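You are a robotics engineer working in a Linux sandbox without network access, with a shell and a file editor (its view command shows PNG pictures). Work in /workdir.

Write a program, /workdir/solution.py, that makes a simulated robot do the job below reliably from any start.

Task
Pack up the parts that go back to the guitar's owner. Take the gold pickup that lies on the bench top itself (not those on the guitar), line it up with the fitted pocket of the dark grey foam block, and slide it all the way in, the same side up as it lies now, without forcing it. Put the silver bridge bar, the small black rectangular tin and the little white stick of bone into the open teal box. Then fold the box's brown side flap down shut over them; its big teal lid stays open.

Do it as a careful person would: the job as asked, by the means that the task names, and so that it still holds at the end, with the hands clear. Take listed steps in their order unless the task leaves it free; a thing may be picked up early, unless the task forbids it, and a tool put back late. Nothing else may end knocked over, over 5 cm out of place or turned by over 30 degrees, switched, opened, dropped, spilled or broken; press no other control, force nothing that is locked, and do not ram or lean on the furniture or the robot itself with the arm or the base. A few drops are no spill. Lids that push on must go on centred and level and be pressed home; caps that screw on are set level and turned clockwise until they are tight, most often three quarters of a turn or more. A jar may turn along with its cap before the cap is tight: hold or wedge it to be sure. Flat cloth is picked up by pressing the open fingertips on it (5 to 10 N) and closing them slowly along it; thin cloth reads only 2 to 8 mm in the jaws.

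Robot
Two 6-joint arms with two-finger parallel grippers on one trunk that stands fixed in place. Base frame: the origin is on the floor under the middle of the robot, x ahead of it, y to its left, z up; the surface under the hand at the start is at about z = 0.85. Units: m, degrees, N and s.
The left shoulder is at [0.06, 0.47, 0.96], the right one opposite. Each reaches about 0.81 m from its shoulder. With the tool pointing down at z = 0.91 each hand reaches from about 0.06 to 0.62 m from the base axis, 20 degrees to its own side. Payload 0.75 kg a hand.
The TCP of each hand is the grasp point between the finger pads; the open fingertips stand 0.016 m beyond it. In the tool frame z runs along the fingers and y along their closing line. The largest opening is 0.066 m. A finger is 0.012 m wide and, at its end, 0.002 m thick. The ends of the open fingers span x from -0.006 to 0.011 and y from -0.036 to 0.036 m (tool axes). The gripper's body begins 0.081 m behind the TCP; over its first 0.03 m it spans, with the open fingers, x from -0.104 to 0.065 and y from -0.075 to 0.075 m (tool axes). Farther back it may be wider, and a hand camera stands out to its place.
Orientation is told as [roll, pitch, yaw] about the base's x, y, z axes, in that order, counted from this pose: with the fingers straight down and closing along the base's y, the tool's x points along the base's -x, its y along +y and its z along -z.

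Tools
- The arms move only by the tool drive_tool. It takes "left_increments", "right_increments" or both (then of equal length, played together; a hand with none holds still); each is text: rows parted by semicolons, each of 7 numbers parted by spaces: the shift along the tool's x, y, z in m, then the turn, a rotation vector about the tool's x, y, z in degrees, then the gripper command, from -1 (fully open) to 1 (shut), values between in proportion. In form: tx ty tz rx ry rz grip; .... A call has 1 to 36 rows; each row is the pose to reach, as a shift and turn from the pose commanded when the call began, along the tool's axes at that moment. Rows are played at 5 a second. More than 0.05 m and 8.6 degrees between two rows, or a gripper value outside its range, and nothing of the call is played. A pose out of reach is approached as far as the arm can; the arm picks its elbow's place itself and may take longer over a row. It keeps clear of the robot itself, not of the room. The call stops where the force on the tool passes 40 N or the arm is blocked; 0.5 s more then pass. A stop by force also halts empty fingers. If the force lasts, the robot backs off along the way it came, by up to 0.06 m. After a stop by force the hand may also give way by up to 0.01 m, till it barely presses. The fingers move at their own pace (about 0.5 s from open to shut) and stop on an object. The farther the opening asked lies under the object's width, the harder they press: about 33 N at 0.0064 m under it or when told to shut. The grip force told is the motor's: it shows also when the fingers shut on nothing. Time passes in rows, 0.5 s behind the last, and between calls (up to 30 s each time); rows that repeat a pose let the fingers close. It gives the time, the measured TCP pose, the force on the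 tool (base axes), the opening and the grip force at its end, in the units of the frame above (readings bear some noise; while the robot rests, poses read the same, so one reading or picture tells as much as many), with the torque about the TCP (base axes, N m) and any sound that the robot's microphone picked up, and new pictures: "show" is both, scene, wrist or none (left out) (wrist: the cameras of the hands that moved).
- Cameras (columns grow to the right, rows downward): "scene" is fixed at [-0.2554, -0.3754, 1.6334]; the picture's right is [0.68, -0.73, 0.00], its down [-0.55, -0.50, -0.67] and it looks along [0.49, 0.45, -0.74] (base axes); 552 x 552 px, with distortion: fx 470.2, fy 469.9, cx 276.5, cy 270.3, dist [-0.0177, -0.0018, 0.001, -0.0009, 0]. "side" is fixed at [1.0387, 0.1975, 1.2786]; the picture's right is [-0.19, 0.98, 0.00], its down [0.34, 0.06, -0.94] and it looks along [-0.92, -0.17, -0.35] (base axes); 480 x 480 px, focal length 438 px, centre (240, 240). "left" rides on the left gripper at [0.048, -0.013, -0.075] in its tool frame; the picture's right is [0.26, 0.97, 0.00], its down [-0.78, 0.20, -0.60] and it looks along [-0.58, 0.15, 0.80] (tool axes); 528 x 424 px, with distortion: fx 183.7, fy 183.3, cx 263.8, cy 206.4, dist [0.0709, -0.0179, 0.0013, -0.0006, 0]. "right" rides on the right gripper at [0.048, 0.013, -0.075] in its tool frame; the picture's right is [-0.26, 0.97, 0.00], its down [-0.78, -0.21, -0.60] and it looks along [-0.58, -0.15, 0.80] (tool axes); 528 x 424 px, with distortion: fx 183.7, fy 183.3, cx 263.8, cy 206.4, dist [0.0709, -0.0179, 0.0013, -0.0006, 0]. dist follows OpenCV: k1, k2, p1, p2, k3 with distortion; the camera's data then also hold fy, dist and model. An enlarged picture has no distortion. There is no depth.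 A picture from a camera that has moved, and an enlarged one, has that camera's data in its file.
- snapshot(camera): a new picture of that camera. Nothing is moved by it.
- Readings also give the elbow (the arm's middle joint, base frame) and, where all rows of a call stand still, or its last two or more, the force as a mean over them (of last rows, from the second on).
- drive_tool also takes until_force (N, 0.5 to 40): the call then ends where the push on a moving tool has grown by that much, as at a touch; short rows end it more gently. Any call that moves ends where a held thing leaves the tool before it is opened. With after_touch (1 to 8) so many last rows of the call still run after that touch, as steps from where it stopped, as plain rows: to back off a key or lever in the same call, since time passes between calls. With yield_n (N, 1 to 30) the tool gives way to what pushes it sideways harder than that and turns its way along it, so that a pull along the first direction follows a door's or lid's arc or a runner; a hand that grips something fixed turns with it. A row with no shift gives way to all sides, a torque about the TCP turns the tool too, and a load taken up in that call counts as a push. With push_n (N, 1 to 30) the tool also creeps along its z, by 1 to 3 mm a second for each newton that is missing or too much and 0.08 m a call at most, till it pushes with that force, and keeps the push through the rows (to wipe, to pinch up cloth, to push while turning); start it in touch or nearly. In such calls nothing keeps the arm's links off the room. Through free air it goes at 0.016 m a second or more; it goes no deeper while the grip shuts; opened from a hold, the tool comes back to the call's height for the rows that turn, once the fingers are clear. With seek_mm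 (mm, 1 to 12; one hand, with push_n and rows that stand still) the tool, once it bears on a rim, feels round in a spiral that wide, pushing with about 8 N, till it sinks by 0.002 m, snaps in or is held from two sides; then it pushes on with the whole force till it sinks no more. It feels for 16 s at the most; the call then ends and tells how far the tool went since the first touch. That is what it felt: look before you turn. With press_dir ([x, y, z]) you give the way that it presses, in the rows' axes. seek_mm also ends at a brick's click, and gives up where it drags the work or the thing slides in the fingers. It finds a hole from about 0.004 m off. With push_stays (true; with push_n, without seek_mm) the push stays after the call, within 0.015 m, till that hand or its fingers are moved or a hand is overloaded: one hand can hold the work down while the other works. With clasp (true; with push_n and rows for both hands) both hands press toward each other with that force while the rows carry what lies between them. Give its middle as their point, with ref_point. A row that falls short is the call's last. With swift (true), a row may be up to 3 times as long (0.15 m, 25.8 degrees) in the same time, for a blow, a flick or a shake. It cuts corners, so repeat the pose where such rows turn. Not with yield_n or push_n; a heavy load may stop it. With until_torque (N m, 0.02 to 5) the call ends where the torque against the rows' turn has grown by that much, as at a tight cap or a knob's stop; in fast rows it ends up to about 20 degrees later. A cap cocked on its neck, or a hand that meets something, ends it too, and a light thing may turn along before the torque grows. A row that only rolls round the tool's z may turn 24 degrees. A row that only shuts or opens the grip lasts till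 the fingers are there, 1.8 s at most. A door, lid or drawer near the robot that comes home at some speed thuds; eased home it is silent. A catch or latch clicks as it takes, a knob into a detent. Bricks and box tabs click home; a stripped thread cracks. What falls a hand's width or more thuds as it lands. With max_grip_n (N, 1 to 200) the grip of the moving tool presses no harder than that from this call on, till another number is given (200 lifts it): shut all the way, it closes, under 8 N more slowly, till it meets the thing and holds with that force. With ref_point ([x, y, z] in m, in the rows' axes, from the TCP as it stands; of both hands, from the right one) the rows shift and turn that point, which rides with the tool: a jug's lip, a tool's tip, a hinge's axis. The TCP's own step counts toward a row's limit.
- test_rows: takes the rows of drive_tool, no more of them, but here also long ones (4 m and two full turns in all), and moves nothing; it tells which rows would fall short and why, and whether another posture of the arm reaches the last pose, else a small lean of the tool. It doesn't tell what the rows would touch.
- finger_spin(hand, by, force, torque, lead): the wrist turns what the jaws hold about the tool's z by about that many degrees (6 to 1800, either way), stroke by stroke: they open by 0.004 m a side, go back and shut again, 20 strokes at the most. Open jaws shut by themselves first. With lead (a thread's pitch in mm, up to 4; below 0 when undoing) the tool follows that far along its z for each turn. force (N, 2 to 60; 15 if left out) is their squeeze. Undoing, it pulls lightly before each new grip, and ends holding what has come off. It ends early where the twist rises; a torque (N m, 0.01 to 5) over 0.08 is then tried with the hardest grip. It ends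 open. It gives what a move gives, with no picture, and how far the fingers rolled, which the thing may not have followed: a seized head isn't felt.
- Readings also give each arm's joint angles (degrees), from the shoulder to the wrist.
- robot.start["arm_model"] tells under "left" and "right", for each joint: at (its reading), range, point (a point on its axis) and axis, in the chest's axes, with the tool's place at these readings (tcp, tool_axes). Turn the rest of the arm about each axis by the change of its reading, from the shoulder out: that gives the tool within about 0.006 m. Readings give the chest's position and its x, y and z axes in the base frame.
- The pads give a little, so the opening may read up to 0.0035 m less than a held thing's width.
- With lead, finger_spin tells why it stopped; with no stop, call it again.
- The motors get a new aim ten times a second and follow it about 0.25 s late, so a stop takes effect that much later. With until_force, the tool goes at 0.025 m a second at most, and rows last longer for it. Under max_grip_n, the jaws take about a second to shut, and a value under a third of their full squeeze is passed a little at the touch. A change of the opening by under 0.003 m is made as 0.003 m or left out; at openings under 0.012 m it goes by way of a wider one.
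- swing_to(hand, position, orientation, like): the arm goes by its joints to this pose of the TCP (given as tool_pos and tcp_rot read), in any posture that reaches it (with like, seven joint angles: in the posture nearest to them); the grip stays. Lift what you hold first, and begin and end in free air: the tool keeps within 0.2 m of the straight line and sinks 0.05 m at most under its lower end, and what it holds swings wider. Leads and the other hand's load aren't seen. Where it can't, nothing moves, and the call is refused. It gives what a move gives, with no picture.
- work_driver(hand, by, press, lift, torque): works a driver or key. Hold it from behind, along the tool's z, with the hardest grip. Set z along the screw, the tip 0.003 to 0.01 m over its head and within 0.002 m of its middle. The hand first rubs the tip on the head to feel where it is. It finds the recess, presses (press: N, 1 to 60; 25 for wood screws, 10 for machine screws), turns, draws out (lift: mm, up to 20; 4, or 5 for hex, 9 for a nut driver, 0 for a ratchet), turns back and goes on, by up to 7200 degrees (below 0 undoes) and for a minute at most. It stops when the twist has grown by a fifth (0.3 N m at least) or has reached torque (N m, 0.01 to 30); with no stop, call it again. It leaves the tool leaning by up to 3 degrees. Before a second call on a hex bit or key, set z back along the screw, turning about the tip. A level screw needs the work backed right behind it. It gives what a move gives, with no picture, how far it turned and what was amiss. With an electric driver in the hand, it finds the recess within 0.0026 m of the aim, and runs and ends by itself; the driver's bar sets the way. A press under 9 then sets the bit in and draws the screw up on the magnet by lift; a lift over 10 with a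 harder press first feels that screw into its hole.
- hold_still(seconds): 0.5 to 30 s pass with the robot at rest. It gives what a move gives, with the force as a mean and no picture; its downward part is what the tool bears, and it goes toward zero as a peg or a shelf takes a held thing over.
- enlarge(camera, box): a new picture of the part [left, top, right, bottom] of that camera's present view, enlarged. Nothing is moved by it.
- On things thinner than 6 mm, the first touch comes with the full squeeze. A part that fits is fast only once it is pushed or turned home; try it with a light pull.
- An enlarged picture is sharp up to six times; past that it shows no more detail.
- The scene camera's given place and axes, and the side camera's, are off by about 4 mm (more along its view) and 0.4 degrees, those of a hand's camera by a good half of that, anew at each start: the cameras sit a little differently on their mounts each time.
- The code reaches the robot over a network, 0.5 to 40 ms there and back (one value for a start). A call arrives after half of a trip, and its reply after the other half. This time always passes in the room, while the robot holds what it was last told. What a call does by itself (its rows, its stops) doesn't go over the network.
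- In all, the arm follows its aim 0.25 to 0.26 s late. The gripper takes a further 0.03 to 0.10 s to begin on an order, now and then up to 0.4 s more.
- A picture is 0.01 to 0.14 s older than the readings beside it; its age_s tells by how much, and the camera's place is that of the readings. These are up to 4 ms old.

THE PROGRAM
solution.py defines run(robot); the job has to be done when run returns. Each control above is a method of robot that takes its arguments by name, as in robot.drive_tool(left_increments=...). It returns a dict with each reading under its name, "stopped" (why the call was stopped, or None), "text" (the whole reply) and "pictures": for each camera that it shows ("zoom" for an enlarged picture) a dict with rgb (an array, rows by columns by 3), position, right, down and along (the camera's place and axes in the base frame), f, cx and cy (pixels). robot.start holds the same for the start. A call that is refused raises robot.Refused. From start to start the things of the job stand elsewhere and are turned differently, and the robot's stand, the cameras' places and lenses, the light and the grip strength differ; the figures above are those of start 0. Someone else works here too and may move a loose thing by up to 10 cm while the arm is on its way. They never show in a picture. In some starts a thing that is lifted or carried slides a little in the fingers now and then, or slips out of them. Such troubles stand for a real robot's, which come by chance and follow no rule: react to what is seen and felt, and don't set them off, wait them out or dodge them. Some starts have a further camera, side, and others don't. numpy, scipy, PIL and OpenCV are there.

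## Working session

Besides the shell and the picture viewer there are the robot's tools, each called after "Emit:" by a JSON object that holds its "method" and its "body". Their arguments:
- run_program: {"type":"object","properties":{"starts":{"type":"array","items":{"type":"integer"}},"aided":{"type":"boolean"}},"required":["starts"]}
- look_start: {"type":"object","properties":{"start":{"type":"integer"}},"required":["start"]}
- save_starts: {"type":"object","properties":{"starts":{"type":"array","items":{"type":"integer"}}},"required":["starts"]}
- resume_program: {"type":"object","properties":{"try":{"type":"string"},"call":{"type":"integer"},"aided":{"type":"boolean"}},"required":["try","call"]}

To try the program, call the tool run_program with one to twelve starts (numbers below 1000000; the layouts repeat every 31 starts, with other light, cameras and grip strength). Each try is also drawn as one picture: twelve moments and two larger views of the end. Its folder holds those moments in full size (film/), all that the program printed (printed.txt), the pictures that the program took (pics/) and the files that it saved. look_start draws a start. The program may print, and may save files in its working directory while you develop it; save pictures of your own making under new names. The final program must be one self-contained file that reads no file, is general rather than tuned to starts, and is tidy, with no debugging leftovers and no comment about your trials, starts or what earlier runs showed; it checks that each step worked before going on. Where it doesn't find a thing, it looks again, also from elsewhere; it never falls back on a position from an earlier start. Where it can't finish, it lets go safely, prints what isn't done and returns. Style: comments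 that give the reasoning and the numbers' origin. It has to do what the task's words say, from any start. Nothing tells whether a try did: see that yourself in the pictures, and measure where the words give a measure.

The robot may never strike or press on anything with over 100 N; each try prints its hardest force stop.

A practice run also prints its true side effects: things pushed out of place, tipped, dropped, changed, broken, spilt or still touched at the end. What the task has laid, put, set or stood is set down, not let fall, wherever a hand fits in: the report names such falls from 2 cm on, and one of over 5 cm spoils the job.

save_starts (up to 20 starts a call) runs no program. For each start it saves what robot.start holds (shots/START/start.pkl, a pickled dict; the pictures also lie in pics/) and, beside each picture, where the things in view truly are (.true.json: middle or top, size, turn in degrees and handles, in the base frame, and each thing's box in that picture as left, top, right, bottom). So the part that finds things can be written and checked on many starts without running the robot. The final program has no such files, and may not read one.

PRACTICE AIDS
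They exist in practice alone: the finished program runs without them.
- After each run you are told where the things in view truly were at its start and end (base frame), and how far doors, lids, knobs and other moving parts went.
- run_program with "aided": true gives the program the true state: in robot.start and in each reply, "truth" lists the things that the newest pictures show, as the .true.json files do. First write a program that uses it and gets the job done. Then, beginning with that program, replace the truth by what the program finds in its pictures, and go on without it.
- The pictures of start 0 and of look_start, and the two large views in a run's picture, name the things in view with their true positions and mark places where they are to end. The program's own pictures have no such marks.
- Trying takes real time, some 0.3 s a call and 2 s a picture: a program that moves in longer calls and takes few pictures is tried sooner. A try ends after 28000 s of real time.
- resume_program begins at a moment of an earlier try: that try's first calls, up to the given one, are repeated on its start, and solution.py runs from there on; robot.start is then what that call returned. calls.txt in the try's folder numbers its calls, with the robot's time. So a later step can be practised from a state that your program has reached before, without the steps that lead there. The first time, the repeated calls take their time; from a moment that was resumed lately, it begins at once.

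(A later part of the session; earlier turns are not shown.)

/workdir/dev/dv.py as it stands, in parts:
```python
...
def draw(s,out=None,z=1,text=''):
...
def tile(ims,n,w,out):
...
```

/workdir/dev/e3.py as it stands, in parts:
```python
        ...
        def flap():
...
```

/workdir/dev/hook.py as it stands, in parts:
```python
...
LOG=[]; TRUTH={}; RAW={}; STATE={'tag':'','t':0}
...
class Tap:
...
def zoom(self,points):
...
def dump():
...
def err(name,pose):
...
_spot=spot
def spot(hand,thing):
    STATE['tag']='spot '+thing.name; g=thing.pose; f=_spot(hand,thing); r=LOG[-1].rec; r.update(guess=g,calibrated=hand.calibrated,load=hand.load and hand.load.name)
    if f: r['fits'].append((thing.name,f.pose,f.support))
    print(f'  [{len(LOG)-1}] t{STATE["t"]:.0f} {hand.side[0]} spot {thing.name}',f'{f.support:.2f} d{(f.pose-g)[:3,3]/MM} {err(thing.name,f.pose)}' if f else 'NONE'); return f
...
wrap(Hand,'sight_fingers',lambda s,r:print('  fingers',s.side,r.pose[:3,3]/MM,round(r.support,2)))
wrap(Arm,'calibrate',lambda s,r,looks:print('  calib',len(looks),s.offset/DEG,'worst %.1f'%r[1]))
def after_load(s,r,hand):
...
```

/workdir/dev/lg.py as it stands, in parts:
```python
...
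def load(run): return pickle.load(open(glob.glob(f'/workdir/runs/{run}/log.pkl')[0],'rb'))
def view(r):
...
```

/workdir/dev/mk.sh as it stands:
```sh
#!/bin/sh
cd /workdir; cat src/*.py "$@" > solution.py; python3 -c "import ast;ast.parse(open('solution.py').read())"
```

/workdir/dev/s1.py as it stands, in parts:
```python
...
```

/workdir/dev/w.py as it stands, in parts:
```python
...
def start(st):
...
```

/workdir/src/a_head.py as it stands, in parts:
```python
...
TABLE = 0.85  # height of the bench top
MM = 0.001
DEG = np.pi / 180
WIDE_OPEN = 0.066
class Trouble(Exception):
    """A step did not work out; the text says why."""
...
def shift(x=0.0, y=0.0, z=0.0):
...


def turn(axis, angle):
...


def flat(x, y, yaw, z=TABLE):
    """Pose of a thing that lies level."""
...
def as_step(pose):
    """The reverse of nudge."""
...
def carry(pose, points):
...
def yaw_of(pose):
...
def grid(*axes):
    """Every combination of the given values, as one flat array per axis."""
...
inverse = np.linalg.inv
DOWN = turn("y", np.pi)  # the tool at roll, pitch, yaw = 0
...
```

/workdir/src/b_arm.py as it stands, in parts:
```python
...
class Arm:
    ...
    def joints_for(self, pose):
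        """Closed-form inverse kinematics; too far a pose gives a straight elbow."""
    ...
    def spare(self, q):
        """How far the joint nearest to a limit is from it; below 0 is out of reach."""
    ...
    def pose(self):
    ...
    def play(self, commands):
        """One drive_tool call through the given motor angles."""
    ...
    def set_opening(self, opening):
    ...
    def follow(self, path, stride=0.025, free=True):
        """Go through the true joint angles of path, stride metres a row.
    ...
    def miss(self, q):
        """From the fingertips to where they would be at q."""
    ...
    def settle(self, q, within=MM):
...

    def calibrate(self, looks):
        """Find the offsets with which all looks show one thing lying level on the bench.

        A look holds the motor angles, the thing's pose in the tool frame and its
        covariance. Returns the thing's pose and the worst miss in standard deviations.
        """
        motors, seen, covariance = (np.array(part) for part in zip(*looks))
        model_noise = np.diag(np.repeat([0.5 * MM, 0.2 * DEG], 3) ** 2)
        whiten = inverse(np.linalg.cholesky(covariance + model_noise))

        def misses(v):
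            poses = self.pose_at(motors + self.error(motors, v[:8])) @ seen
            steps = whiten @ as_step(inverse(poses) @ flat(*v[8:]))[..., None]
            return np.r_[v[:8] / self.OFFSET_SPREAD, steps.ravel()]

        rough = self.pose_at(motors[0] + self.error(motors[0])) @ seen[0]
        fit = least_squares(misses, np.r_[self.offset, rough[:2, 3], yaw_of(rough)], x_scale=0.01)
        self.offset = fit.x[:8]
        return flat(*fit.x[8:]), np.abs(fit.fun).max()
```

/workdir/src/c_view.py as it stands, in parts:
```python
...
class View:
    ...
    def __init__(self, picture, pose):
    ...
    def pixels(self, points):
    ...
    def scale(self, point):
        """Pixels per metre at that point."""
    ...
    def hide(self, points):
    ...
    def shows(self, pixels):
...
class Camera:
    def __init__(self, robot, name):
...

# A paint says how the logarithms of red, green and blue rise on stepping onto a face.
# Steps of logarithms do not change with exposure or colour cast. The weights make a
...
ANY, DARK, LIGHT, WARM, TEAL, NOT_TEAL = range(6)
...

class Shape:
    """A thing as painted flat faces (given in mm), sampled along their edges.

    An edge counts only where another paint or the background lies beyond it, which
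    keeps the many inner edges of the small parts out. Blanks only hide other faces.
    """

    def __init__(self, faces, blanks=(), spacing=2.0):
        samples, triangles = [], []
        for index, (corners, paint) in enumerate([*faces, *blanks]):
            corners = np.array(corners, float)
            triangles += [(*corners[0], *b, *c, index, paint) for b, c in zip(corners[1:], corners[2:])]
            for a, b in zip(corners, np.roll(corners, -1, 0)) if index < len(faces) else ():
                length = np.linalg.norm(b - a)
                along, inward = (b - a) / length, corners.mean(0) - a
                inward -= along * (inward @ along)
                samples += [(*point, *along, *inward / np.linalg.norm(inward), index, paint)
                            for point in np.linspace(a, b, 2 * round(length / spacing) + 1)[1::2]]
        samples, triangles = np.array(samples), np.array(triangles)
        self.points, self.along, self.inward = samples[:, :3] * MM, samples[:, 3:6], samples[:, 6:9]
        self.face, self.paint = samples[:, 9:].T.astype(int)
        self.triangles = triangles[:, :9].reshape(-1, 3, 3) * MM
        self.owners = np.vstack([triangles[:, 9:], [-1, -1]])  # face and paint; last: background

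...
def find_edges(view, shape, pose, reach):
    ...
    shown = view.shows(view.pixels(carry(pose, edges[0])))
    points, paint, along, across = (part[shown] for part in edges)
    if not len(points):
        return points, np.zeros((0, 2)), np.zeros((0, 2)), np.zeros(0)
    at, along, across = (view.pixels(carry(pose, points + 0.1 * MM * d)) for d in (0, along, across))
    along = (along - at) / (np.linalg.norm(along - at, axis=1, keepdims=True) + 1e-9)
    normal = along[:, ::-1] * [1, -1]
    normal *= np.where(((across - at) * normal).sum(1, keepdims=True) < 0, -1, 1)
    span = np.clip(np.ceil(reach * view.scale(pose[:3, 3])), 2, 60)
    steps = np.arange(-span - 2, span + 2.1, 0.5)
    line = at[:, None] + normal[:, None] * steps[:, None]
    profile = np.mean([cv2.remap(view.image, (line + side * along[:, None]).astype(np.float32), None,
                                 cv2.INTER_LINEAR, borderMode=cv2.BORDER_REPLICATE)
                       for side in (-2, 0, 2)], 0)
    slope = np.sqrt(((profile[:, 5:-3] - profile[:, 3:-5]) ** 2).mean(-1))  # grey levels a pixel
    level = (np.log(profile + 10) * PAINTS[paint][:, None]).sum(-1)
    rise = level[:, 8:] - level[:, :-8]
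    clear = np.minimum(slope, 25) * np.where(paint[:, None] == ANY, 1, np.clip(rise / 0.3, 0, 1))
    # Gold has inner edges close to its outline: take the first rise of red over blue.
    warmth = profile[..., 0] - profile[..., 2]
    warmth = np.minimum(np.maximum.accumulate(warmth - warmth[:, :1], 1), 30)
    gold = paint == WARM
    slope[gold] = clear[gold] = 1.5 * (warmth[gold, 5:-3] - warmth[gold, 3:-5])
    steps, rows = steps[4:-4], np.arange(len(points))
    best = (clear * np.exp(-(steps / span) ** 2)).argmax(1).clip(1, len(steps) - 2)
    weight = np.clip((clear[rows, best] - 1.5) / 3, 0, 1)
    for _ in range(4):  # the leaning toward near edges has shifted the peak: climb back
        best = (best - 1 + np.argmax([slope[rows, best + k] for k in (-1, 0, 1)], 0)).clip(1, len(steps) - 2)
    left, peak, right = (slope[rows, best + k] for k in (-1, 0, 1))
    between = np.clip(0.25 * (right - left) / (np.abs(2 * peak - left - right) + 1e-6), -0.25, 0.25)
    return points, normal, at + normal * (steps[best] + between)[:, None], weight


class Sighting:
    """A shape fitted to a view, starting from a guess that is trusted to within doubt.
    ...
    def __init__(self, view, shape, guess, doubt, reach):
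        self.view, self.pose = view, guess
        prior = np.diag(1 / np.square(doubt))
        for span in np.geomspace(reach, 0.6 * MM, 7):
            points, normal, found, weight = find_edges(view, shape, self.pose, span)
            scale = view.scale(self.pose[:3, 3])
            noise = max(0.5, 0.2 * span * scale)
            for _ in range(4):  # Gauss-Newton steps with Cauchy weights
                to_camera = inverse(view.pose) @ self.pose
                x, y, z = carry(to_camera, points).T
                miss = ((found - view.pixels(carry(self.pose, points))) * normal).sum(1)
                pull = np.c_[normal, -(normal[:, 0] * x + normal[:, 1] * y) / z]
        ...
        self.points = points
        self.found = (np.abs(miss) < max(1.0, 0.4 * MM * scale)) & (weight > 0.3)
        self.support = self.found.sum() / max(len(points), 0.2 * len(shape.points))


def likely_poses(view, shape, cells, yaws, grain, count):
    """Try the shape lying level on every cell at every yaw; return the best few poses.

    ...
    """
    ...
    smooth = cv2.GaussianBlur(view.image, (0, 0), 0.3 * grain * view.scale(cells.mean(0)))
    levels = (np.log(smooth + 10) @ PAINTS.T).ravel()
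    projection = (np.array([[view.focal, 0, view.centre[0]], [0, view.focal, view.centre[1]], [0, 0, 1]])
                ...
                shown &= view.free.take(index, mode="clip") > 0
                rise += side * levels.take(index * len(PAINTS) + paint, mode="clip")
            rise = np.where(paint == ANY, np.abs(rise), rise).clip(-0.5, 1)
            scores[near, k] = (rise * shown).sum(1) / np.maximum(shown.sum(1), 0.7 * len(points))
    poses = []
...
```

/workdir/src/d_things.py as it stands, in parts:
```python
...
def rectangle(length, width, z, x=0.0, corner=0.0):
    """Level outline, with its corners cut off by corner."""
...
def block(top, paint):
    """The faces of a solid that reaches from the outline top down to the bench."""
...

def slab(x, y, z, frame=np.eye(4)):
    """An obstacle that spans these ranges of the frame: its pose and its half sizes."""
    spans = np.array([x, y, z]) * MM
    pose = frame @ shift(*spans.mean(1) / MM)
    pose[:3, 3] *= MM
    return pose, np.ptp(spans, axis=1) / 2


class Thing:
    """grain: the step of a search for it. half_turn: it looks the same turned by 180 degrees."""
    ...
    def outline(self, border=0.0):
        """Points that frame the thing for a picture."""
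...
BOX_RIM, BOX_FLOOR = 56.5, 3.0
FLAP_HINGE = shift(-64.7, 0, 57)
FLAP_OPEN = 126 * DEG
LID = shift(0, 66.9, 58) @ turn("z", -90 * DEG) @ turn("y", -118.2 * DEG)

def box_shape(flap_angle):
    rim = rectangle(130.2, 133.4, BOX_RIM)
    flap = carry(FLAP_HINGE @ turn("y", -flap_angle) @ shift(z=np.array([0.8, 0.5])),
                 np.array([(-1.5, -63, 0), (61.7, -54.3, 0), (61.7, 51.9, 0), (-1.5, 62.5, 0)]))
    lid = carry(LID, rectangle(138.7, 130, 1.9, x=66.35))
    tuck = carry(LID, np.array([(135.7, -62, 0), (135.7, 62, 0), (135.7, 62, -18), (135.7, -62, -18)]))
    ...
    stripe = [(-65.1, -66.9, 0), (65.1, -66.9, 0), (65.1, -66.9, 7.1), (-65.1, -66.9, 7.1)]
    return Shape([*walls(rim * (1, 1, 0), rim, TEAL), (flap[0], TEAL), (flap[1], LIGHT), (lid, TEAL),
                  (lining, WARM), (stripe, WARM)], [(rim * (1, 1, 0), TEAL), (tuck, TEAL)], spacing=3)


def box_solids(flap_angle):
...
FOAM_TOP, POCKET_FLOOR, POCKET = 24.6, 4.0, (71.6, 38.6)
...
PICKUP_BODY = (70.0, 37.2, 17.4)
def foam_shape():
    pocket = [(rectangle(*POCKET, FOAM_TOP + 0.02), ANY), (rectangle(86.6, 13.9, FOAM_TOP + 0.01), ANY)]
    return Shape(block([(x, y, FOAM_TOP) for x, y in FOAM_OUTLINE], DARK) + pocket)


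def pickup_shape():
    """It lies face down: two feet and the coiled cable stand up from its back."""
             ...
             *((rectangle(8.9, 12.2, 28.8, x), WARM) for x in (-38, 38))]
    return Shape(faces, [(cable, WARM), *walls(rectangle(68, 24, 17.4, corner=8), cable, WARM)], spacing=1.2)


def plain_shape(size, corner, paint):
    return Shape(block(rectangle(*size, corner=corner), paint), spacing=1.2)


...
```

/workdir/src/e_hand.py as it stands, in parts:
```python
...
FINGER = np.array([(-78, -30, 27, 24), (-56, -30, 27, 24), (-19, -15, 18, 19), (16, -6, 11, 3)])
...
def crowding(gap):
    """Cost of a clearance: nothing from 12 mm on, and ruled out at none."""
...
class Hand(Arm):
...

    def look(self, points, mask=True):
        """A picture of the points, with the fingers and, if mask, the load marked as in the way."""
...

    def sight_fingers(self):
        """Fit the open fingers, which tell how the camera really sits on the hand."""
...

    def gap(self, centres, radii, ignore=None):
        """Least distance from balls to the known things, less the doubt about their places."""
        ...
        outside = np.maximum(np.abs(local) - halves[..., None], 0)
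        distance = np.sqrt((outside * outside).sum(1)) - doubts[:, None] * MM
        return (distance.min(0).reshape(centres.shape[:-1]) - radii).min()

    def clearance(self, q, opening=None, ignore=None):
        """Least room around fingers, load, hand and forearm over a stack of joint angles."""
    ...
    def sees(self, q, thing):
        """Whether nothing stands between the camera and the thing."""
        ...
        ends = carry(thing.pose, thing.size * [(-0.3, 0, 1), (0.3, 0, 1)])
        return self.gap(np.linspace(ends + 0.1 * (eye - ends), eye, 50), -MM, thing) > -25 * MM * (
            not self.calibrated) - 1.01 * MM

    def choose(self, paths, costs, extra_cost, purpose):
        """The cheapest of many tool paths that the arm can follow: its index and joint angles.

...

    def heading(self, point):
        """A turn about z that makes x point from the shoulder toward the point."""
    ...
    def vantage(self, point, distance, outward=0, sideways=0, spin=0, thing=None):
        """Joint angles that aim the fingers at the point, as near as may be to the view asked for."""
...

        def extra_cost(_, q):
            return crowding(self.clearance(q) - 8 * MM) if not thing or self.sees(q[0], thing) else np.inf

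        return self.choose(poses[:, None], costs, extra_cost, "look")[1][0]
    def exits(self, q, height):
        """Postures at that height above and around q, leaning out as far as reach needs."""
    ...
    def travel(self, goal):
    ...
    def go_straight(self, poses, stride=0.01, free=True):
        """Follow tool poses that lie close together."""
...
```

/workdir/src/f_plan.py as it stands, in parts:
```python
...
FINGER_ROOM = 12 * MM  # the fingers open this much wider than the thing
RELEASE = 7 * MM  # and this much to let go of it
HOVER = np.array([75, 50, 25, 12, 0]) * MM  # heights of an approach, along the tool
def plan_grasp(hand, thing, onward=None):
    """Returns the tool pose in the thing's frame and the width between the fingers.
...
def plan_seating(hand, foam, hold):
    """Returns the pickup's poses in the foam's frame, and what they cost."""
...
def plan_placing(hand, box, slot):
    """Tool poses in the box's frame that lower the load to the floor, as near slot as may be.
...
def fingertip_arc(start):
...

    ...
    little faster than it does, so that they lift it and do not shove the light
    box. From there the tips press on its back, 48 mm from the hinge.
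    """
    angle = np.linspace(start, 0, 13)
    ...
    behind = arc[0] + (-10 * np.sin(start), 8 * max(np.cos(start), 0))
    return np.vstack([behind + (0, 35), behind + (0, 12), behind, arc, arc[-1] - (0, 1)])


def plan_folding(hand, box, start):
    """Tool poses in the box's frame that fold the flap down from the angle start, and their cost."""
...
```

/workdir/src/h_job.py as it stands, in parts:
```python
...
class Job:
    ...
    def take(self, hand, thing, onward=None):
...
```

View /workdir/tmp/a.png

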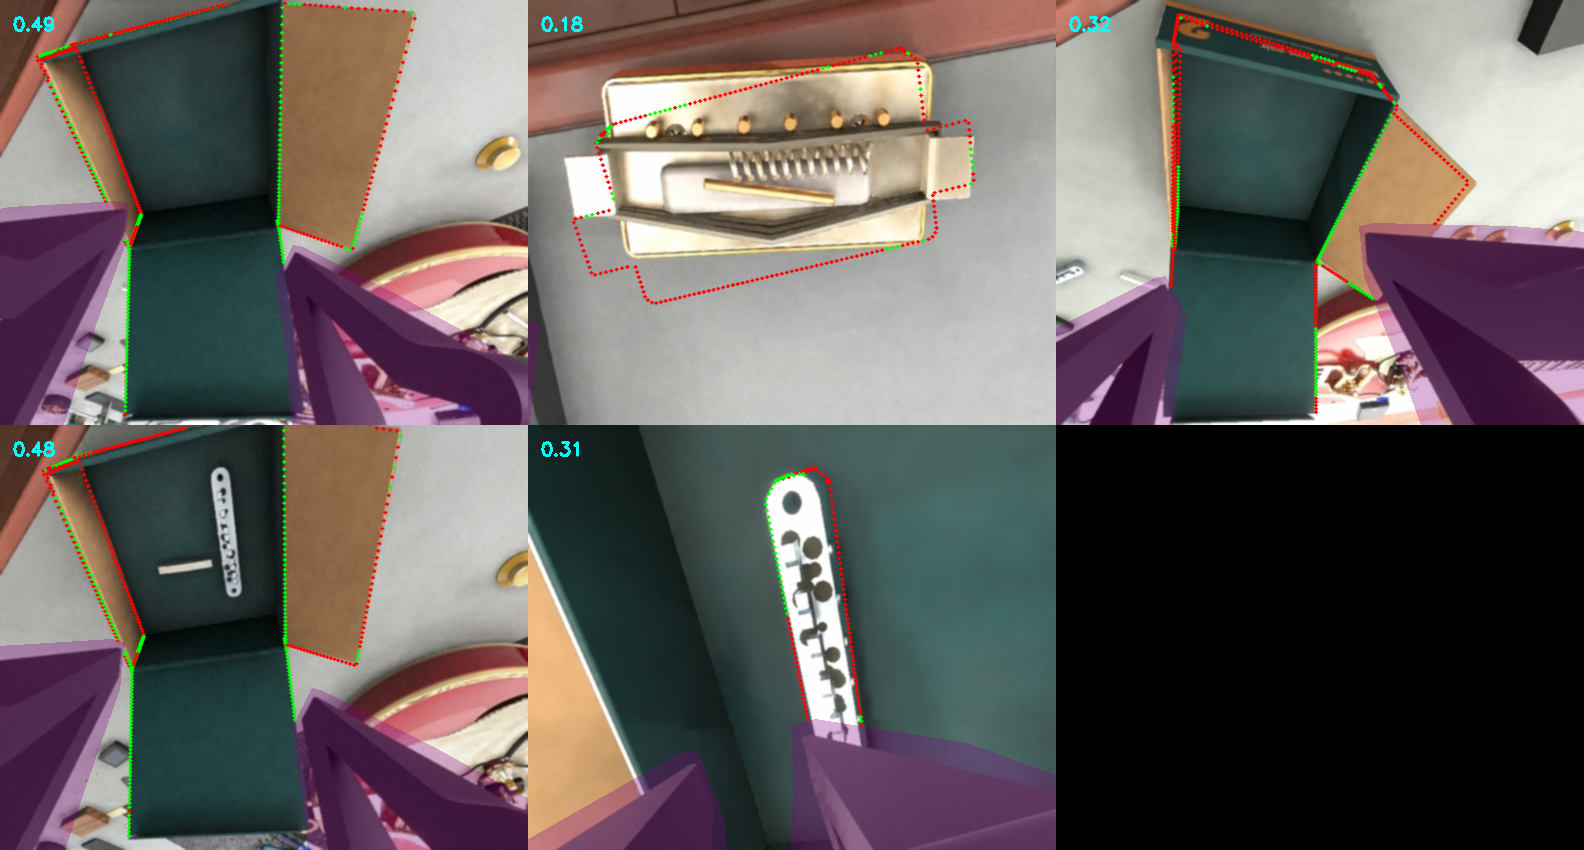

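```bash
cd /workdir; python3 - <<'E'
s=open('src/c_view.py').read()
a=s.index("# A paint says"); b=s.index("class Shape")
s=s[:a]+'''# A paint says how the logarithms of red, green and blue rise on stepping onto a face,
# in either of two ways. Steps of logarithms do not change with exposure or colour
# cast. The weights make a clear edge come to about 1.
BRIGHTER, REDDER, GREENER = np.array([(1, 1, 1), (5, 0, -5), (-4, 4, 0)])
PAINTS = np.array([(1.3 * BRIGHTER, -1.3 * BRIGHTER),
                   (-0.6 * BRIGHTER, -0.6 * BRIGHTER),
                   (2 * BRIGHTER, 2 * BRIGHTER),
                   (REDDER, BRIGHTER),  # the card's inside may be lit to white
                   (REDDER, GREENER),  # gold is greener than the bench's wooden edge
                   (GREENER, GREENER),
                   (-GREENER, BRIGHTER)], np.float32)
ANY, DARK, LIGHT, BROWN, GOLD, TEAL, NOT_TEAL = range(7)


'''+s[b:]
a=s.index("    span = np.clip(np.ceil"); b=s.index("    best = (clear")
s=s[:a]+'''    span = int(np.clip(np.ceil(reach * view.scale(pose[:3, 3])), 2, 60))
    wide = max(4, span // 2)  # half pixels; a far search looks for broad steps, not for print
    steps = np.arange(-2 * span - wide, 2 * span + wide + 1) / 2
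    line = at[:, None] + normal[:, None] * steps[:, None]
    profile = np.mean([cv2.remap(view.image, (line + side * along[:, None]).astype(np.float32), None,
                                 cv2.INTER_LINEAR, borderMode=cv2.BORDER_REPLICATE)
                       for side in (-2, 0, 2)], 0)

    def step(values, half):
        return np.roll(values, -half, 1)[:, wide:-wide] - np.roll(values, half, 1)[:, wide:-wide]

    slope = np.sqrt((step(profile, 1) ** 2).mean(-1))  # grey levels a pixel
    levels = np.log(profile + 10) @ PAINTS[paint].swapaxes(1, 2)
    rise = np.minimum(step(levels, 4), step(levels, wide)).max(-1)
    clear = np.minimum(slope, 25) * np.where(paint[:, None] == ANY, 1, np.clip(rise / 0.3, 0, 1))
    # Gold has inner edges close to its outline: take the first change of hue from outside.
    hue = profile[..., :1] - profile[..., 1:]
    change = np.minimum(np.maximum.accumulate(np.abs(hue - hue[:, :1]).max(-1), 1), 30)
    slope[paint == GOLD] = clear[paint == GOLD] = 1.5 * step(change, 1)[paint == GOLD]
    steps, rows = steps[wide:-wide], np.arange(len(points))
'''+s[b:]
s=s.replace('''    def __init__(self, faces, blanks=(), spacing=2.0):
        samples''','''    def __init__(self, faces, blanks=(), spacing=1.2):
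        self.spacing = spacing * MM
        samples''')
s=s.replace("max(1.0, 0.4 * MM * scale)","max(1.0, 0.4 * shape.spacing * scale)")
s=s.replace('''    levels = (np.log(smooth + 10) @ PAINTS.T).ravel()''','''    levels = (np.log(smooth + 10) @ PAINTS.swapaxes(1, 2)[:, None]).transpose(3, 1, 2, 0).reshape(2, -1)''')
s=s.replace('''levels.take(index * len(PAINTS) + paint, mode="clip")
            rise = np.where(paint == ANY, np.abs(rise), rise).clip(-0.5, 1)
''','''levels.take(index * len(PAINTS) + paint, axis=1, mode="clip")
            rise = rise.max(0).clip(-0.5, 1)
''')
open('src/c_view.py','w').write(s)

s=open('src/d_things.py').read()
s=s.replace("(flap[1], LIGHT)","(flap[1], BROWN)").replace("(lining, WARM), (stripe, WARM)","(lining, BROWN), (stripe, BROWN)").replace("WARM","GOLD").replace(", spacing=1.2)",")")
s=s.replace("DARK) + pocket)","DARK) + pocket, spacing=1.8)")
open('src/d_things.py','w').write(s)
E
cat > dev/f4.py <<'E'
from lg import *
# bridge and others: shape from close views
def stadium(L,W,z,n=4):
    a=np.linspace(-90,90,2*n+1)[1::2]*DEG; h=np.c_[L/2-W/2+W/2*np.cos(a)/np.cos(np.pi/4/n*2)**.5,W/2*np.sin(a)]
    return h
def build(p):
    L,W,h,c=p
    return Shape(block(rectangle(L,W,h,corner=c),ANY))
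V=[];P=[]
for run,ids in (('009_start2',(41,42,44)),('009_start8',(29,30,32))):
    L=load(run)
    for i in ids:
        r=L[i]; v=view(r); T=level_=flat(*(r['fits'][0][1] if r['fits'] else r['guess'])[:2,3],yaw_of(r['guess']),r['guess'][2,3]); 
        s=max((Sighting(v,build([84,12,8,3]),T@shift(dx,dy),[.005,.005,.001,.01,.01,.05],.002) for dx in(-.002,0,.002) for dy in (-.003,0,.003)),key=lambda s:s.support)
        V.append(v);P.append(s.pose)
d=[.01,.01,.0015,.01,.01,.05]
par,P=ba(build,[84,12,8,3],[.3,.5,3,.01],V,P,d,np.array([2,1.5,1.5,1,1,1,.7,.7])*MM)
tile([draw(Sighting(v,build(par),T,d,.001)) for v,T in zip(V,P)],3,528,'tmp/a.png')
E
python3 dev/s1.py | awk 'NR%5==1'; python3 dev/f4.py
```

```text
15 [ 17.84 -10.28   0.     0.     0.     4.  ] [ 12.17 -13.18  -2.48  -0.05   1.01  -0.59] 0.82
17 [-3.45 13.71  0.    0.    0.   -0.92] [-3.98 13.31 -1.68  0.62 -0.36 -1.18] 0.92
21 [ 7.12 -7.3   0.    0.    0.   -3.04] [-0.1   0.41  0.04 -0.66  0.31 -0.01] 0.81
42 [ 22.49 -16.44   0.     0.     0.     5.8 ] [ 15.68 -15.22  -1.12  -0.03   0.81   1.35] 0.78
32 [   1.02   -5.29    0.     -0.     -0.   -178.09] [  0.92  -3.73  -4.16  -0.14  -2.27 179.62] 0.77
[84.02 12.58  5.71  3.  ] 
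+- [0.27 0.06 0.47 0.01]
```

View /workdir/tmp/a.png

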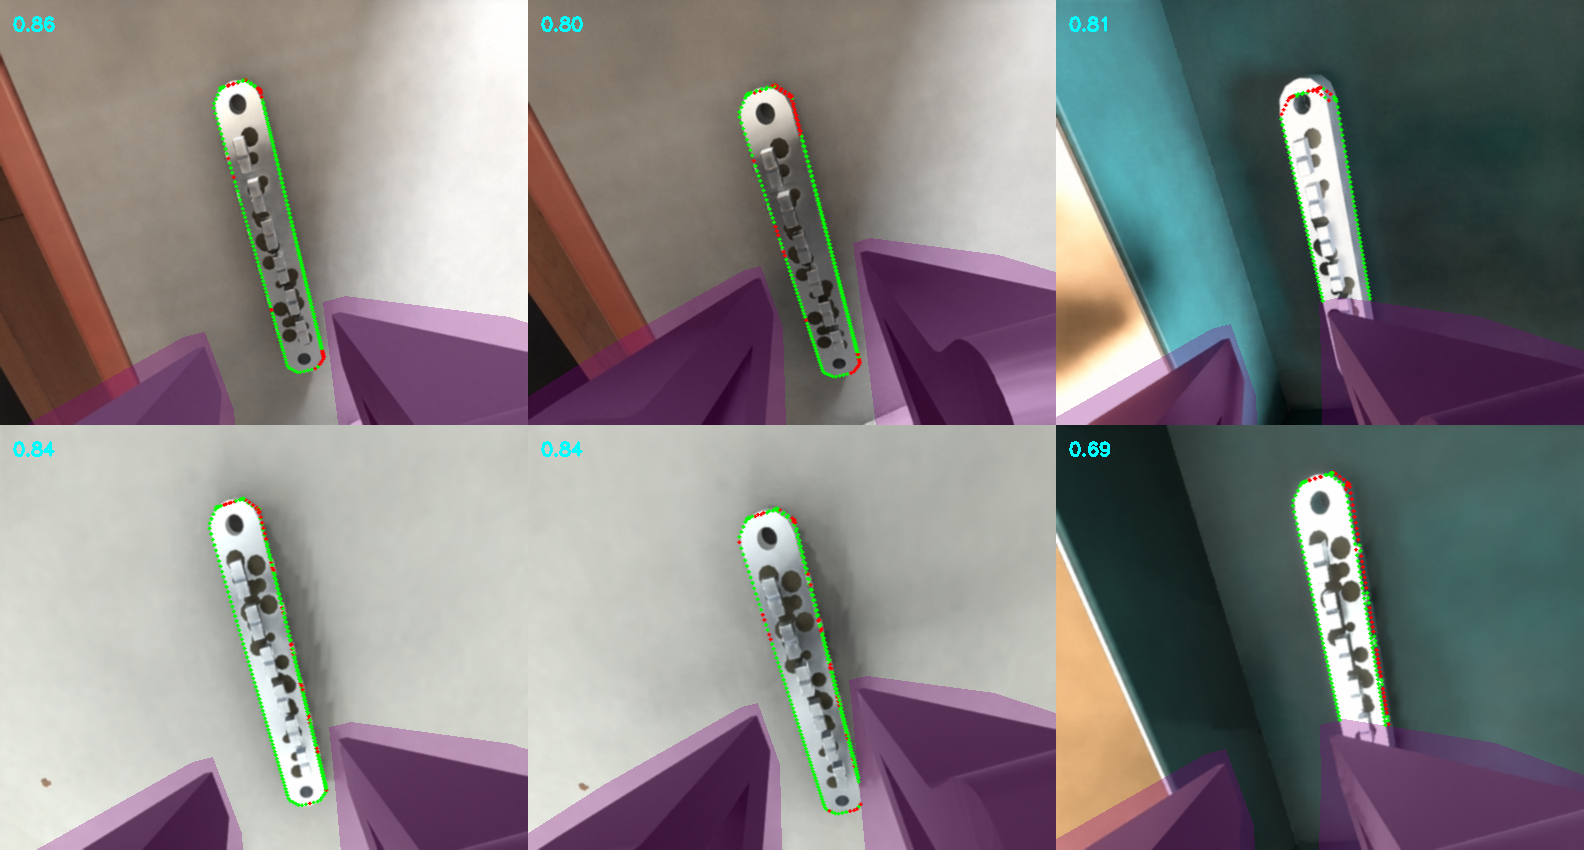

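```bash
cd /workdir; python3 - <<'E'
s=open('src/c_view.py').read()
s=s.replace("(-GREENER, BRIGHTER)], np.float32)","(-0.6 * BRIGHTER, -GREENER)], np.float32)  # black is no darker than teal, but less green")
s=s.replace("TEAL, NOT_TEAL = range(7)","TEAL, BLACK = range(7)")
open('src/c_view.py','w').write(s)

s=open('src/d_things.py').read()
a=s.index("def plain_shape"); 
s=s[:a]+'''def flap_shape():
    """The flap alone, in the frame of its hinge."""
    return Shape([(FLAP, ANY)], spacing=2)


def make_things():
    """zone: the range of y in which a thing is looked for first."""
    def part(name, outline, paint, size, grain):
        return Thing(name, Shape(block(outline, paint)), size, grain, (-0.5, -0.02))

    return (Thing("box", box_shape(FLAP_OPEN), (130, 134, BOX_RIM), 7, (-0.25, 0.15),
                  box_solids(FLAP_OPEN), half_turn=False),
            Thing("foam block", foam_shape(), (108, 126, FOAM_TOP), 5, (-0.03, 0.37),
                  [slab((-55, 53), (-59, 65), (0, FOAM_TOP))], half_turn=False),
            Thing("pickup", pickup_shape(), (85, 37.2, 29), 4, (0.15, 0.55)),
            part("bridge", rectangle(84, 12.3, 6.5, corner=3.5), ANY, (84, 12, 14), 3),  # saddles on a low bar
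            part("tin", rectangle(44, 30, 10), BLACK, (44, 30, 10), 3),
            part("bone", rectangle(43, 5, 8), LIGHT, (43, 5, 8), 2))
'''
s=s.replace('''    flap = carry(FLAP_HINGE @ turn("y", -flap_angle) @ shift(z=np.array([0.8, 0.5])),
                 np.array([(-1.5, -63, 0), (61.7, -54.3, 0), (61.7, 51.9, 0), (-1.5, 62.5, 0)]))
''','''    flap = carry(FLAP_HINGE @ turn("y", -flap_angle) @ shift(z=np.array([0, -0.3])), FLAP)
''')
s=s.replace('''FLAP_OPEN = 126 * DEG
''','''FLAP = np.array([(-1.5, -63, 0.8), (61.7, -54.3, 0.8), (61.7, 51.9, 0.8), (-1.5, 62.5, 0.8)])
FLAP_OPEN = 126 * DEG
''')
s=s.replace('''    pose = frame @ shift(*spans.mean(1) / MM)
    pose[:3, 3] *= MM
    return pose, np.ptp(spans, axis=1) / 2
''','''    return in_metres(frame) @ shift(*spans.mean(1)), np.ptp(spans, axis=1) / 2
''')
s=s.replace('''def slab(''','''def in_metres(frame):
    return np.c_[frame[:, :3], frame[:, 3] * (MM, MM, MM, 1)]


def slab(''')
open('src/d_things.py','w').write(s)

s=open('src/b_arm.py').read()
s=s.replace("def calibrate(self, looks):","def calibrate(self, looks, anchor):")
s=s.replace('''        covariance. Returns the thing's pose and the worst miss in standard deviations.
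''','''        covariance. No look can tell the waist's offset, so the thing is tied loosely to
        anchor, its place as known so far. Returns the thing's pose and the worst miss
        in standard deviations.
''')
s=s.replace("return np.r_[v[:8] / self.OFFSET_SPREAD, steps.ravel()]","return np.r_[np.arctan((v[8:10] - anchor) / (8 * MM)), v[:8] / self.OFFSET_SPREAD, steps.ravel()]")
open('src/b_arm.py','w').write(s)

s=open('src/e_hand.py').read()
a=s.index("    def look("); b=s.index("    def sight_fingers")
s=s[:a]+'''    def masked(self, view, hide_load=True):
        """Mark the fingers, their feet and the load as in the way."""
        view.free[:] = 1
        for side in (1, -1):
            rings = [[(x, side * (self.width / 2 / MM + y), z + 1) for x in (low, high) for y in (-1, thick)]
                     for z, low, high, thick in FINGER[1:]]
            foot = [(x, side * y, -52) for x in (-60, 20) for y in (self.width / 2 / MM, 80)]
            for part in (rings[0] + rings[1], rings[1] + rings[2], foot):
                view.hide(carry(self.pose, np.array(part) * MM))
        if self.load and hide_load:
            view.hide(carry(self.pose @ self.hold, self.load.shape.points * 1.05))
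        return view

    def look(self, points, hide_load=True):
        self.camera.plain.pose = self.pose @ self.mount
        return self.masked(self.camera.zoom(points), hide_load)

    def faces(self, thing):
        """Whether most of the thing is in the camera's picture, and near."""
        view = self.masked_plain()
        return (view.shows(view.pixels(thing.outline())).mean() > 0.6
                and np.linalg.norm((thing.pose - view.pose)[:3, 3]) < 0.35 and self.sees(self.q, thing))

    def masked_plain(self):
        self.camera.plain.pose = self.pose @ self.mount
        return self.masked(self.camera.plain)

'''+s[b:]
a=s.index("        return self.gap(np.linspace(ends"); b=s.index("    def choose")
s=s[:a]+'''        return self.gap(np.linspace(ends + 0.1 * (eye - ends), eye, 60), 0, thing, wary=False) > 2 * MM

'''+s[b:]
s=s.replace("def gap(self, centres, radii, ignore=None):","def gap(self, centres, radii, ignore=None, wary=True):")
s=s.replace("- doubts[:, None] * MM\n","- wary * doubts[:, None] * MM\n")
open('src/e_hand.py','w').write(s)

s=open('src/f_plan.py').read()
s=s.replace("arc[-1] - (0, 1)])","arc[-1] - (0, 8)])")
s=s.replace('''    box. From there the tips press on its back, 48 mm from the hinge.
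''','''    box. From there the tips press on its back, 48 mm from the hinge, and they aim
    8 mm past shut, which presses the flap home with about 8 N.
''')
s=s.replace('''    def extra_cost(_, q):
        return crowding(hand.clearance(q, 0))
''','''    def extra_cost(_, q):
        return crowding(hand.clearance(q, 0, ignore=touched))
''') if False else s
open('src/f_plan.py','w').write(s)
E
cat > src/g_eyes.py <<'E'


# ----------------------------------------------------------------------------
# Finding the things
# ----------------------------------------------------------------------------

BENCH_X = (0.2, 0.56)  # from the bench's edge to the guitar
ENOUGH, SURE = 0.55, 0.75  # shares of a thing's edges that are found


def level(pose, z=TABLE):
    return flat(*pose[:2, 3], yaw_of(pose), z)


def top_of(thing):
    return thing.pose[:3, 3] + (0, 0, thing.size[2])


def apart(thing, a, b):
    """How far the thing's corners lie from each other at the two poses."""
    corners = np.transpose(grid((-0.5, 0.5), (-0.5, 0.5), [0])) * thing.size
    return np.linalg.norm(carry(a, corners) - carry(b, corners), axis=1).max()


def over(thing, points):
    """Which of the points lie within the thing's outline, seen from above."""
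    return (np.abs(carry(inverse(thing.pose), points)[:, :2]) < thing.size[:2] / 2).all(1)


def doubts(hand):
    """How far a thing may be off its guess, off the bench and out of level, by who looks."""
    height, tilt = (5, 0.6) if hand is None else (1.5, 0.6) if hand.calibrated else (12, 4)
    return np.array([10 * MM, 10 * MM, height * MM, tilt * DEG, tilt * DEG, 8 * DEG])


def cells_for(thing, things, x_range, y_range):
    """Where the thing could lie: on the free bench or, if it is small, on the box's floor."""
    cells = np.transpose(grid(np.arange(*x_range, thing.grain), np.arange(*y_range, thing.grain), [TABLE]))
    for other in things:
        if other is not thing and other.pose is not None and other.size[2] > thing.size[2] / 2:
            if other.name == "box" and thing.size[2] < 0.02:
                cells[over(other, cells), 2] += BOX_FLOOR * MM
            elif other.size[1] >= thing.size[1]:
                cells = cells[~over(other, cells)]
    return cells


def search(view, thing, cells, hand):
    """The best fit of the thing on any of the cells, if it is a good one."""
    fits = [Sighting(view, thing.shape, pose, doubts(hand), 1.5 * thing.grain)
            for pose in likely_poses(view, thing.shape, cells, thing.yaws, thing.grain, 5)]
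    return max((fit for fit in fits if fit.support > ENOUGH), key=lambda fit: fit.support, default=None)


def spot(hand, thing, radius=0.03):
    """Look for the thing within radius of where it was, without moving. Returns the sighting."""
    view = hand.look(thing.outline(radius / 2))
    fit = Sighting(view, thing.shape, thing.pose, doubts(hand), 1.5 * thing.grain)
    if fit.support < SURE:
        cells = cells_for(thing, hand.things, *(thing.pose[:2, 3:] + (-radius, radius)))
        other = search(view, thing, cells, hand)
        fit = other if other and other.support > fit.support + 0.05 else fit
    if fit.support < ENOUGH:
        return None
    thing.pose = level(fit.pose, fit.guess[2, 3])
    thing.seen_by = hand if hand.calibrated else None
    return fit


def sweep(thing, things, zone, camera=None, hand=None):
    """Search a stretch of the bench in one picture of a fixed camera or of the hand's."""
    height = np.ptp(thing.shape.points[:, 2])
    frame = np.transpose(grid(*zone, (TABLE, TABLE + height)))
    fit = search(hand.look(frame) if hand else camera.zoom(frame), thing, cells_for(thing, things, *zone), hand)
    return fit and level(fit.pose, fit.guess[2, 3])


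def flap_angle(hand, box):
    """Measure how far the flap stands open; the box is fitted anew in the same picture."""
    view = hand.look(box.outline(0.01))
    angles = np.array([0, 10, 25, 45, 70, 100, 126]) * DEG
    fit = max((Sighting(view, box_shape(angle), box.pose, doubts(hand), 10 * MM) for angle in angles[[0, -1]]),
              key=lambda fit: fit.support)
    if fit.support < ENOUGH:
        raise Trouble("the box is not where it was")
    box.pose, hinge = level(fit.pose), fit.pose @ in_metres(FLAP_HINGE)
    only_hinge = np.array([0.5 * MM, 0.5 * MM, 0.5 * MM, 0.2 * DEG, 15 * DEG, 0.2 * DEG])
    flap = max((Sighting(view, flap_shape(), hinge @ turn("y", -angle), only_hinge, 6 * MM) for angle in angles),
               key=lambda fit: fit.support)
    if flap.support < 0.4:
        raise Trouble("the flap cannot be made out")
    return -as_step(inverse(hinge) @ flap.pose)[4]
E
sed -i 's/self.view, self.pose = view, guess/self.view, self.guess, self.pose = view, guess, guess/' src/c_view.py
cat > src/h_job.py <<'E'


# ----------------------------------------------------------------------------
# The job
# ----------------------------------------------------------------------------

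# Views for calibration: distance, and outward lean, sideways lean and spin in degrees.
CALIBRATION_VIEWS = [(0.2, 0, 0, 0), (0.12, -10, 22, 60), (0.1, 25, 0, -20), (0.12, -10, -22, -70),
                     (0.15, 10, 15, -40), (0.15, 10, -15, 40), (0.18, 0, 0, 90)]
# Where each part is to lie in the box: x, y and yaw. Apart, they leave room for the fingers.
SLOTS = {"bridge": (-0.05, 0, np.pi / 2), "tin": (0.008, -0.024, 0), "bone": (0.008, 0.024, 0)}
TRIES = 6


class Job:
    def __init__(self, robot):
        self.things = make_things()
        self.box, self.foam, self.pickup, *self.parts = self.things
        self.left, self.right = (Hand(robot, side, self.things) for side in ("left", "right"))
        self.cameras = [Camera(robot, name) for name in ("scene", "side") if name in robot.start["pictures"]]

    # ---- Getting ready

    def rest_posture(self, hand):
        """Drawn in before its own shoulder, above the box's lid and out of the other's way."""
        return hand.joints_for(shift(0.25, 1.05 * hand.shoulder[1], TABLE + 0.25) @ DOWN)

    def park(self, hand):
        hand.travel(self.rest_posture(hand))
        hand.set_opening(WIDE_OPEN)

    def wake(self, hand):
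        """Rise clear of the lid, whose place is not known yet, and find the camera's true seat."""
        hand.follow([next(hand.exits(hand.q, TABLE + 0.27))[1], self.rest_posture(hand)])
        fingers = hand.sight_fingers()
        if fingers.support > ENOUGH:
            hand.mount = inverse(fingers.pose) @ hand.mount

    def survey(self):
        """A first idea of where the things lie; each is looked at closely before it is touched."""
        for thing in self.things:
            for camera in self.cameras:
                if thing.pose is None:
                    thing.pose = sweep(thing, self.things, (BENCH_X, thing.zone), camera=camera)

    def calibrate(self, hand, thing):
        """Look at one large thing from several sides until the looks agree on the arm's offsets."""
        looks, anchor = [], thing.pose
        for distance, *angles in CALIBRATION_VIEWS:
            if thing.pose is not None:
                hand.travel(hand.vantage(top_of(thing), distance + thing.size[2] / 2, *angles))
            fit = thing.pose is not None and spot(hand, thing, 0.08) or self.locate(hand, thing)
            anchor = fit.pose if anchor is None else anchor
            looks.append((hand.motors, inverse(hand.pose) @ fit.pose, fit.covariance))
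            thing.pose, worst = hand.calibrate(looks, anchor[:2, 3])
            if worst > 6:  # the thing was moved, or a look was wrong
                looks = looks[-1:]
                thing.pose, _ = hand.calibrate(looks, anchor[:2, 3])
            if len(looks) == 4:
                hand.calibrated, thing.seen_by = True, hand
                return
        raise Trouble(f"the {hand.side} hand's looks at the {thing.name} do not agree")

    # ---- Looking

    def guesses(self, hand, thing):
        """Places where the thing may be: where it was, then wherever a camera finds its like."""
        yield thing.pose
        thing.pose = None
        for aside in (0, 0.16, -0.16):
            low, high = np.add(thing.zone, aside)
            for camera in self.cameras:
                yield sweep(thing, self.things, (BENCH_X, (low, high)), camera=camera)
            for x in (0.3, 0.45):
                hand.travel(hand.vantage(np.array([x, (low + high) / 2, TABLE]), 0.26))
                yield sweep(thing, self.things, ((x - 0.11, x + 0.11), (low, high)), hand=hand)

    def locate(self, hand, thing):
        """A fresh, close sighting of the thing by this hand."""
        fit = thing.pose is not None and hand.faces(thing) and spot(hand, thing)
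        if fit:
            return fit
        for guess in self.guesses(hand, thing):
            if guess is not None:
                thing.pose, thing.seen_by = guess, None
                hand.travel(hand.vantage(top_of(thing), 0.06 + thing.size[0] * 0.8, thing=thing))
                fit = spot(hand, thing, 0.05)
                if fit:
                    return fit
                thing.pose = None
        raise Trouble(f"the {thing.name} is not to be seen")

    def sight_load(self, hand):
        """See how the pickup sits in the fingers: they fix its yaw and roll, but not the rest."""
        guess = hand.pose @ hand.hold
        view = hand.look(carry(guess, hand.load.shape.points * 1.3), hide_load=False)
        fit = Sighting(view, hand.load.shape, guess, [4 * MM, MM, 3 * MM, 2 * DEG, 6 * DEG, 2 * DEG], 5 * MM)
        if fit.support < 0.4:
            raise Trouble("the pickup cannot be made out in the fingers")
        hand.hold = inverse(hand.pose) @ fit.pose
        return fit

    # ---- The steps

    def take(self, hand, thing, onward=None):
        self.locate(hand, thing)
        grasp, width = plan_grasp(hand, thing, onward)
        planned = thing.pose
        hand.set_opening(width + FINGER_ROOM)
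        hand.travel(hand.joints_for(planned @ grasp @ shift(z=-HOVER[0])))
        for height in HOVER[2:4]:  # looking twice on the way down, since it may be moved meanwhile
            if not spot(hand, thing) or apart(thing, thing.pose, planned) > 12 * MM:
                raise Trouble(f"the {thing.name} is not where it was")
            hand.go_straight([thing.pose @ grasp @ shift(z=-height)])
        hand.settle(hand.joints_for(thing.pose @ grasp @ shift(z=-HOVER[3])))
        q = hand.joints_for(thing.pose @ grasp)
        hand.follow([q], 0.005, free=False)
        if hand.miss(q)[2] < -4 * MM:
            raise Trouble(f"the fingers landed on something at the {thing.name}")
        hand.set_opening(0)
        if not max(width - 4.5 * MM, MM) < hand.width < width + 4 * MM:
            raise Trouble(f"the fingers missed the {thing.name}")
        hand.load, hand.hold, hand.origin = thing, inverse(grasp), thing.pose
        hand.go_straight(thing.pose @ grasp @ shift(z=-HOVER[2::-1]))

    def seat_pickup(self):
        hand, foam, pickup = self.left, self.foam, self.pickup

        def onward(hold):
            try:
                return plan_seating(hand, foam, hold)[1]
            except Trouble:
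                return np.inf

        if not hand.load:
            self.take(hand, pickup, onward)
        self.sight_load(hand)
        way, _ = plan_seating(hand, foam, hand.hold)
        planned = foam.pose
        hand.travel(hand.joints_for(planned @ way[0] @ inverse(hand.hold)))
        for _ in range(2):
            if not spot(hand, foam) or apart(foam, foam.pose, planned) > 15 * MM:
                self.locate(hand, foam)
                raise Trouble("the foam block is not where it was")
            self.sight_load(hand)
            q = hand.joints_for(foam.pose @ way[1] @ inverse(hand.hold))
            hand.follow([q], 0.006)
            hand.settle(q)
        hand.go_straight(foam.pose @ way[2:] @ inverse(hand.hold), 0.002, free=False)
        spot(hand, foam)
        corners = carry(inverse(foam.pose) @ self.sight_load(hand).pose, rectangle(*PICKUP_BODY[:2], 0) * MM)
        if corners[:, 2].max() > (FOAM_TOP - 2.5) * MM:
            raise Trouble("the pickup caught on the pocket's rim")
        hand.set_opening(PICKUP_BODY[1] * MM + FINGER_ROOM)
        hand.load, pickup.pose = None, level(foam.pose @ way[-1], TABLE + POCKET_FLOOR * MM)
        hand.go_straight([shift(z=0.05) @ hand.pose])
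        spot(hand, pickup)

    def pack(self, part):
        hand, box = self.right, self.box
        if not hand.load:
            self.take(hand, part)
        path = plan_placing(hand, box, SLOTS[part.name])
        planned = box.pose
        hand.travel(hand.joints_for(planned @ path[0]))
        self.locate(hand, box) if not spot(hand, box) else None
        if apart(box, box.pose, planned) > 15 * MM:
            raise Trouble("the box is not where it was")
        hand.travel(hand.joints_for(box.pose @ path[0]))
        hand.go_straight(box.pose @ path[1:-1])
        hand.go_straight(box.pose @ path[-1:], 0.005, free=False)
        hand.set_opening(max(hand.width + RELEASE + 2 * MM, 13 * MM))
        part.pose = level(hand.pose @ hand.hold, TABLE + BOX_FLOOR * MM)
        hand.load = None
        hand.go_straight(box.pose @ path[-2::-1])
        hand.set_opening(hand.opening + 0.015)
        spot(hand, part) or self.locate(hand, part)
        if not over(box, part.pose[None, :3, 3])[0]:
            raise Trouble(f"the {part.name} is not in the box")

    def look_at_flap(self, hand):
        """From a slant across the hinge, where the height of the flap's edge shows."""
        hand.set_opening(WIDE_OPEN)
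        across = (hand.heading(self.box.pose[:3, 3]).T @ self.box.pose)[:2, 0]
        outward, sideways = 20 * across * np.sign(across[0])
        hand.travel(hand.vantage(top_of(self.box), 0.14, outward, sideways))
        return flap_angle(hand, self.box)

    def fold_flap(self):
        box = self.box
        standing, box.solids = box.solids, box.solids[:-1]
        plans = []
        for hand in (self.right, self.left):
            box.seen_by = hand
            try:
                path, cost = plan_folding(hand, box, FLAP_OPEN)
                plans.append((cost + 0.3 * (hand is self.left), hand, path))
            except Trouble:
                pass
        box.solids, box.seen_by = standing, None
        _, hand, path = min(plans, key=lambda plan: plan[0])
        if hand is self.left:
            self.park(self.right)
        hand.travel(hand.vantage(top_of(box), 0.15))
        self.locate(hand, box)
        hand.set_opening(0)
        hand.travel(hand.joints_for(box.pose @ path[0]))
        hand.go_straight(box.pose @ path[1:3])
        hand.go_straight(box.pose @ path[3:], 0.006, free=False)
        hand.play([hand.command] * 4)
        hand.go_straight([shift(z=0.04) @ hand.pose])
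        box.solids = box_solids(0)
        print("flap", self.look_at_flap(hand) / DEG)
        self.park(hand)

    # ---- Trying again

    def recover(self, hand):
        """After trouble: note a lost load, and draw back from whatever is near."""
        if hand.load:
            hand.set_opening(0)
            if hand.width < 2 * MM:
                hand.load.pose, hand.load.seen_by = level(hand.pose @ hand.hold), None
                hand.load = None
        if not hand.load:
            hand.set_opening(min(max(hand.opening, hand.width + FINGER_ROOM), WIDE_OPEN))
        depth = TABLE + 0.085 - hand.pose[2, 3]
        if depth > 0:
            q = hand.joints_for(np.array([hand.pose @ shift(z=-depth), shift(z=depth) @ hand.pose]))
            hand.follow([max(q, key=lambda q: hand.clearance(q[None]) + min(hand.spare(q), 0))], 0.012)

    def persist(self, hand, step, *arguments):
        for _ in range(TRIES):
            try:
                step(*arguments)
                return True
            except Trouble as trouble:
                print(f"Trouble: {trouble}.")
                self.recover(hand)
        return False

    def run(self):
        left, right = self.left, self.right
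        self.wake(left)
        self.wake(right)
        self.survey()
        self.persist(left, self.calibrate, left, self.foam)
        self.persist(left, self.locate, left, self.box)
        self.persist(left, self.seat_pickup)
        self.park(left)
        self.persist(right, self.calibrate, right, self.box)
        for part in self.parts:
            self.persist(right, self.locate, right, part)
        for part in self.parts:
            self.persist(right, self.pack, part)
        self.persist(right, self.fold_flap)


def run(robot):
    Job(robot).run()
E
python3 - <<'E'
s=open('/workdir/dev/hook.py').read()
s=s.replace("def spot(hand,thing):","def spot(hand,thing,radius=.03):").replace("f=_spot(hand,thing);","f=_spot(hand,thing,radius);").replace("r.update(guess=g,","r.update(guess=g,radius=radius,motors=hand.motors.copy(),mount=hand.mount.copy(),offset=hand.offset.copy(),width=hand.width,")
s=s.replace("lambda s,r,looks:","lambda s,r,looks,a:")
s+='''
_sweep=sweep
def sweep(thing,things,zone,camera=None,hand=None):
    STATE['tag']='sweep '+thing.name; p=_sweep(thing,things,zone,camera,hand); r=LOG[-1].rec; r.update(zone=zone,calibrated=hand and hand.calibrated)
    if p is not None: r['fits'].append((thing.name,p,0))
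    print(f'  [{len(LOG)-1}] sweep {r["cam"]} {thing.name}',err(thing.name,p) if p is not None else 'NONE'); return p
_fa=flap_angle
def flap_angle(hand,box):
    STATE['tag']='flap'; g=box.pose
    try: return _fa(hand,box)
    finally: LOG[-1].rec.update(guess=g,flap=RAW.get('box flap'))
_persist=Job.persist
def persist(self,hand,step,*a):
    print('==',step.__name__,[x.name for x in a if hasattr(x,'name')],'t',STATE['t'],'cpu %.0f'%time.process_time()); r=_persist(self,hand,step,*a)
    if not r: print('== FAILED')
    return r
Job.persist=persist
def run(robot):
    job=Job(Tap(robot))
    try: job.run(); print(RAW)
    except Exception: traceback.print_exc(file=__import__('sys').stdout)
    finally: dump(); print((' '*70+'\\n')*30)
'''
open('/workdir/dev/hook.py','w').write(s)
E
cat > dev/r2.py <<'E'
_survey=Job.survey
def survey(self):
    _survey(self)
    for t in self.things:
        if t.name in TRUTH and (t.pose is None or np.linalg.norm((t.pose-TRUTH[t.name])[:2,3])>.02): t.pose=TRUTH[t.name]; print('   AID',t.name)
    for cam in self.cameras[1:]:
        for t in self.things[:4]: sweep(t,self.things,(BENCH_X,t.zone),camera=cam)
Job.survey=survey
_cal=Job.calibrate
def calibrate(self,hand,thing):
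    _cal(self,hand,thing)
    y=.33 if hand.side=='left' else -.26
    for x in (.3,.45):
        hand.travel(hand.vantage(np.array([x,y,TABLE]),.26)); STATE['tag']='survey'; hand.look(np.transpose(grid((x-.11,x+.11),(y-.24,y+.24),[TABLE])))
Job.calibrate=calibrate
E
dev/mk.sh dev/hook.py dev/r2.py
```

```text
(no output)
```

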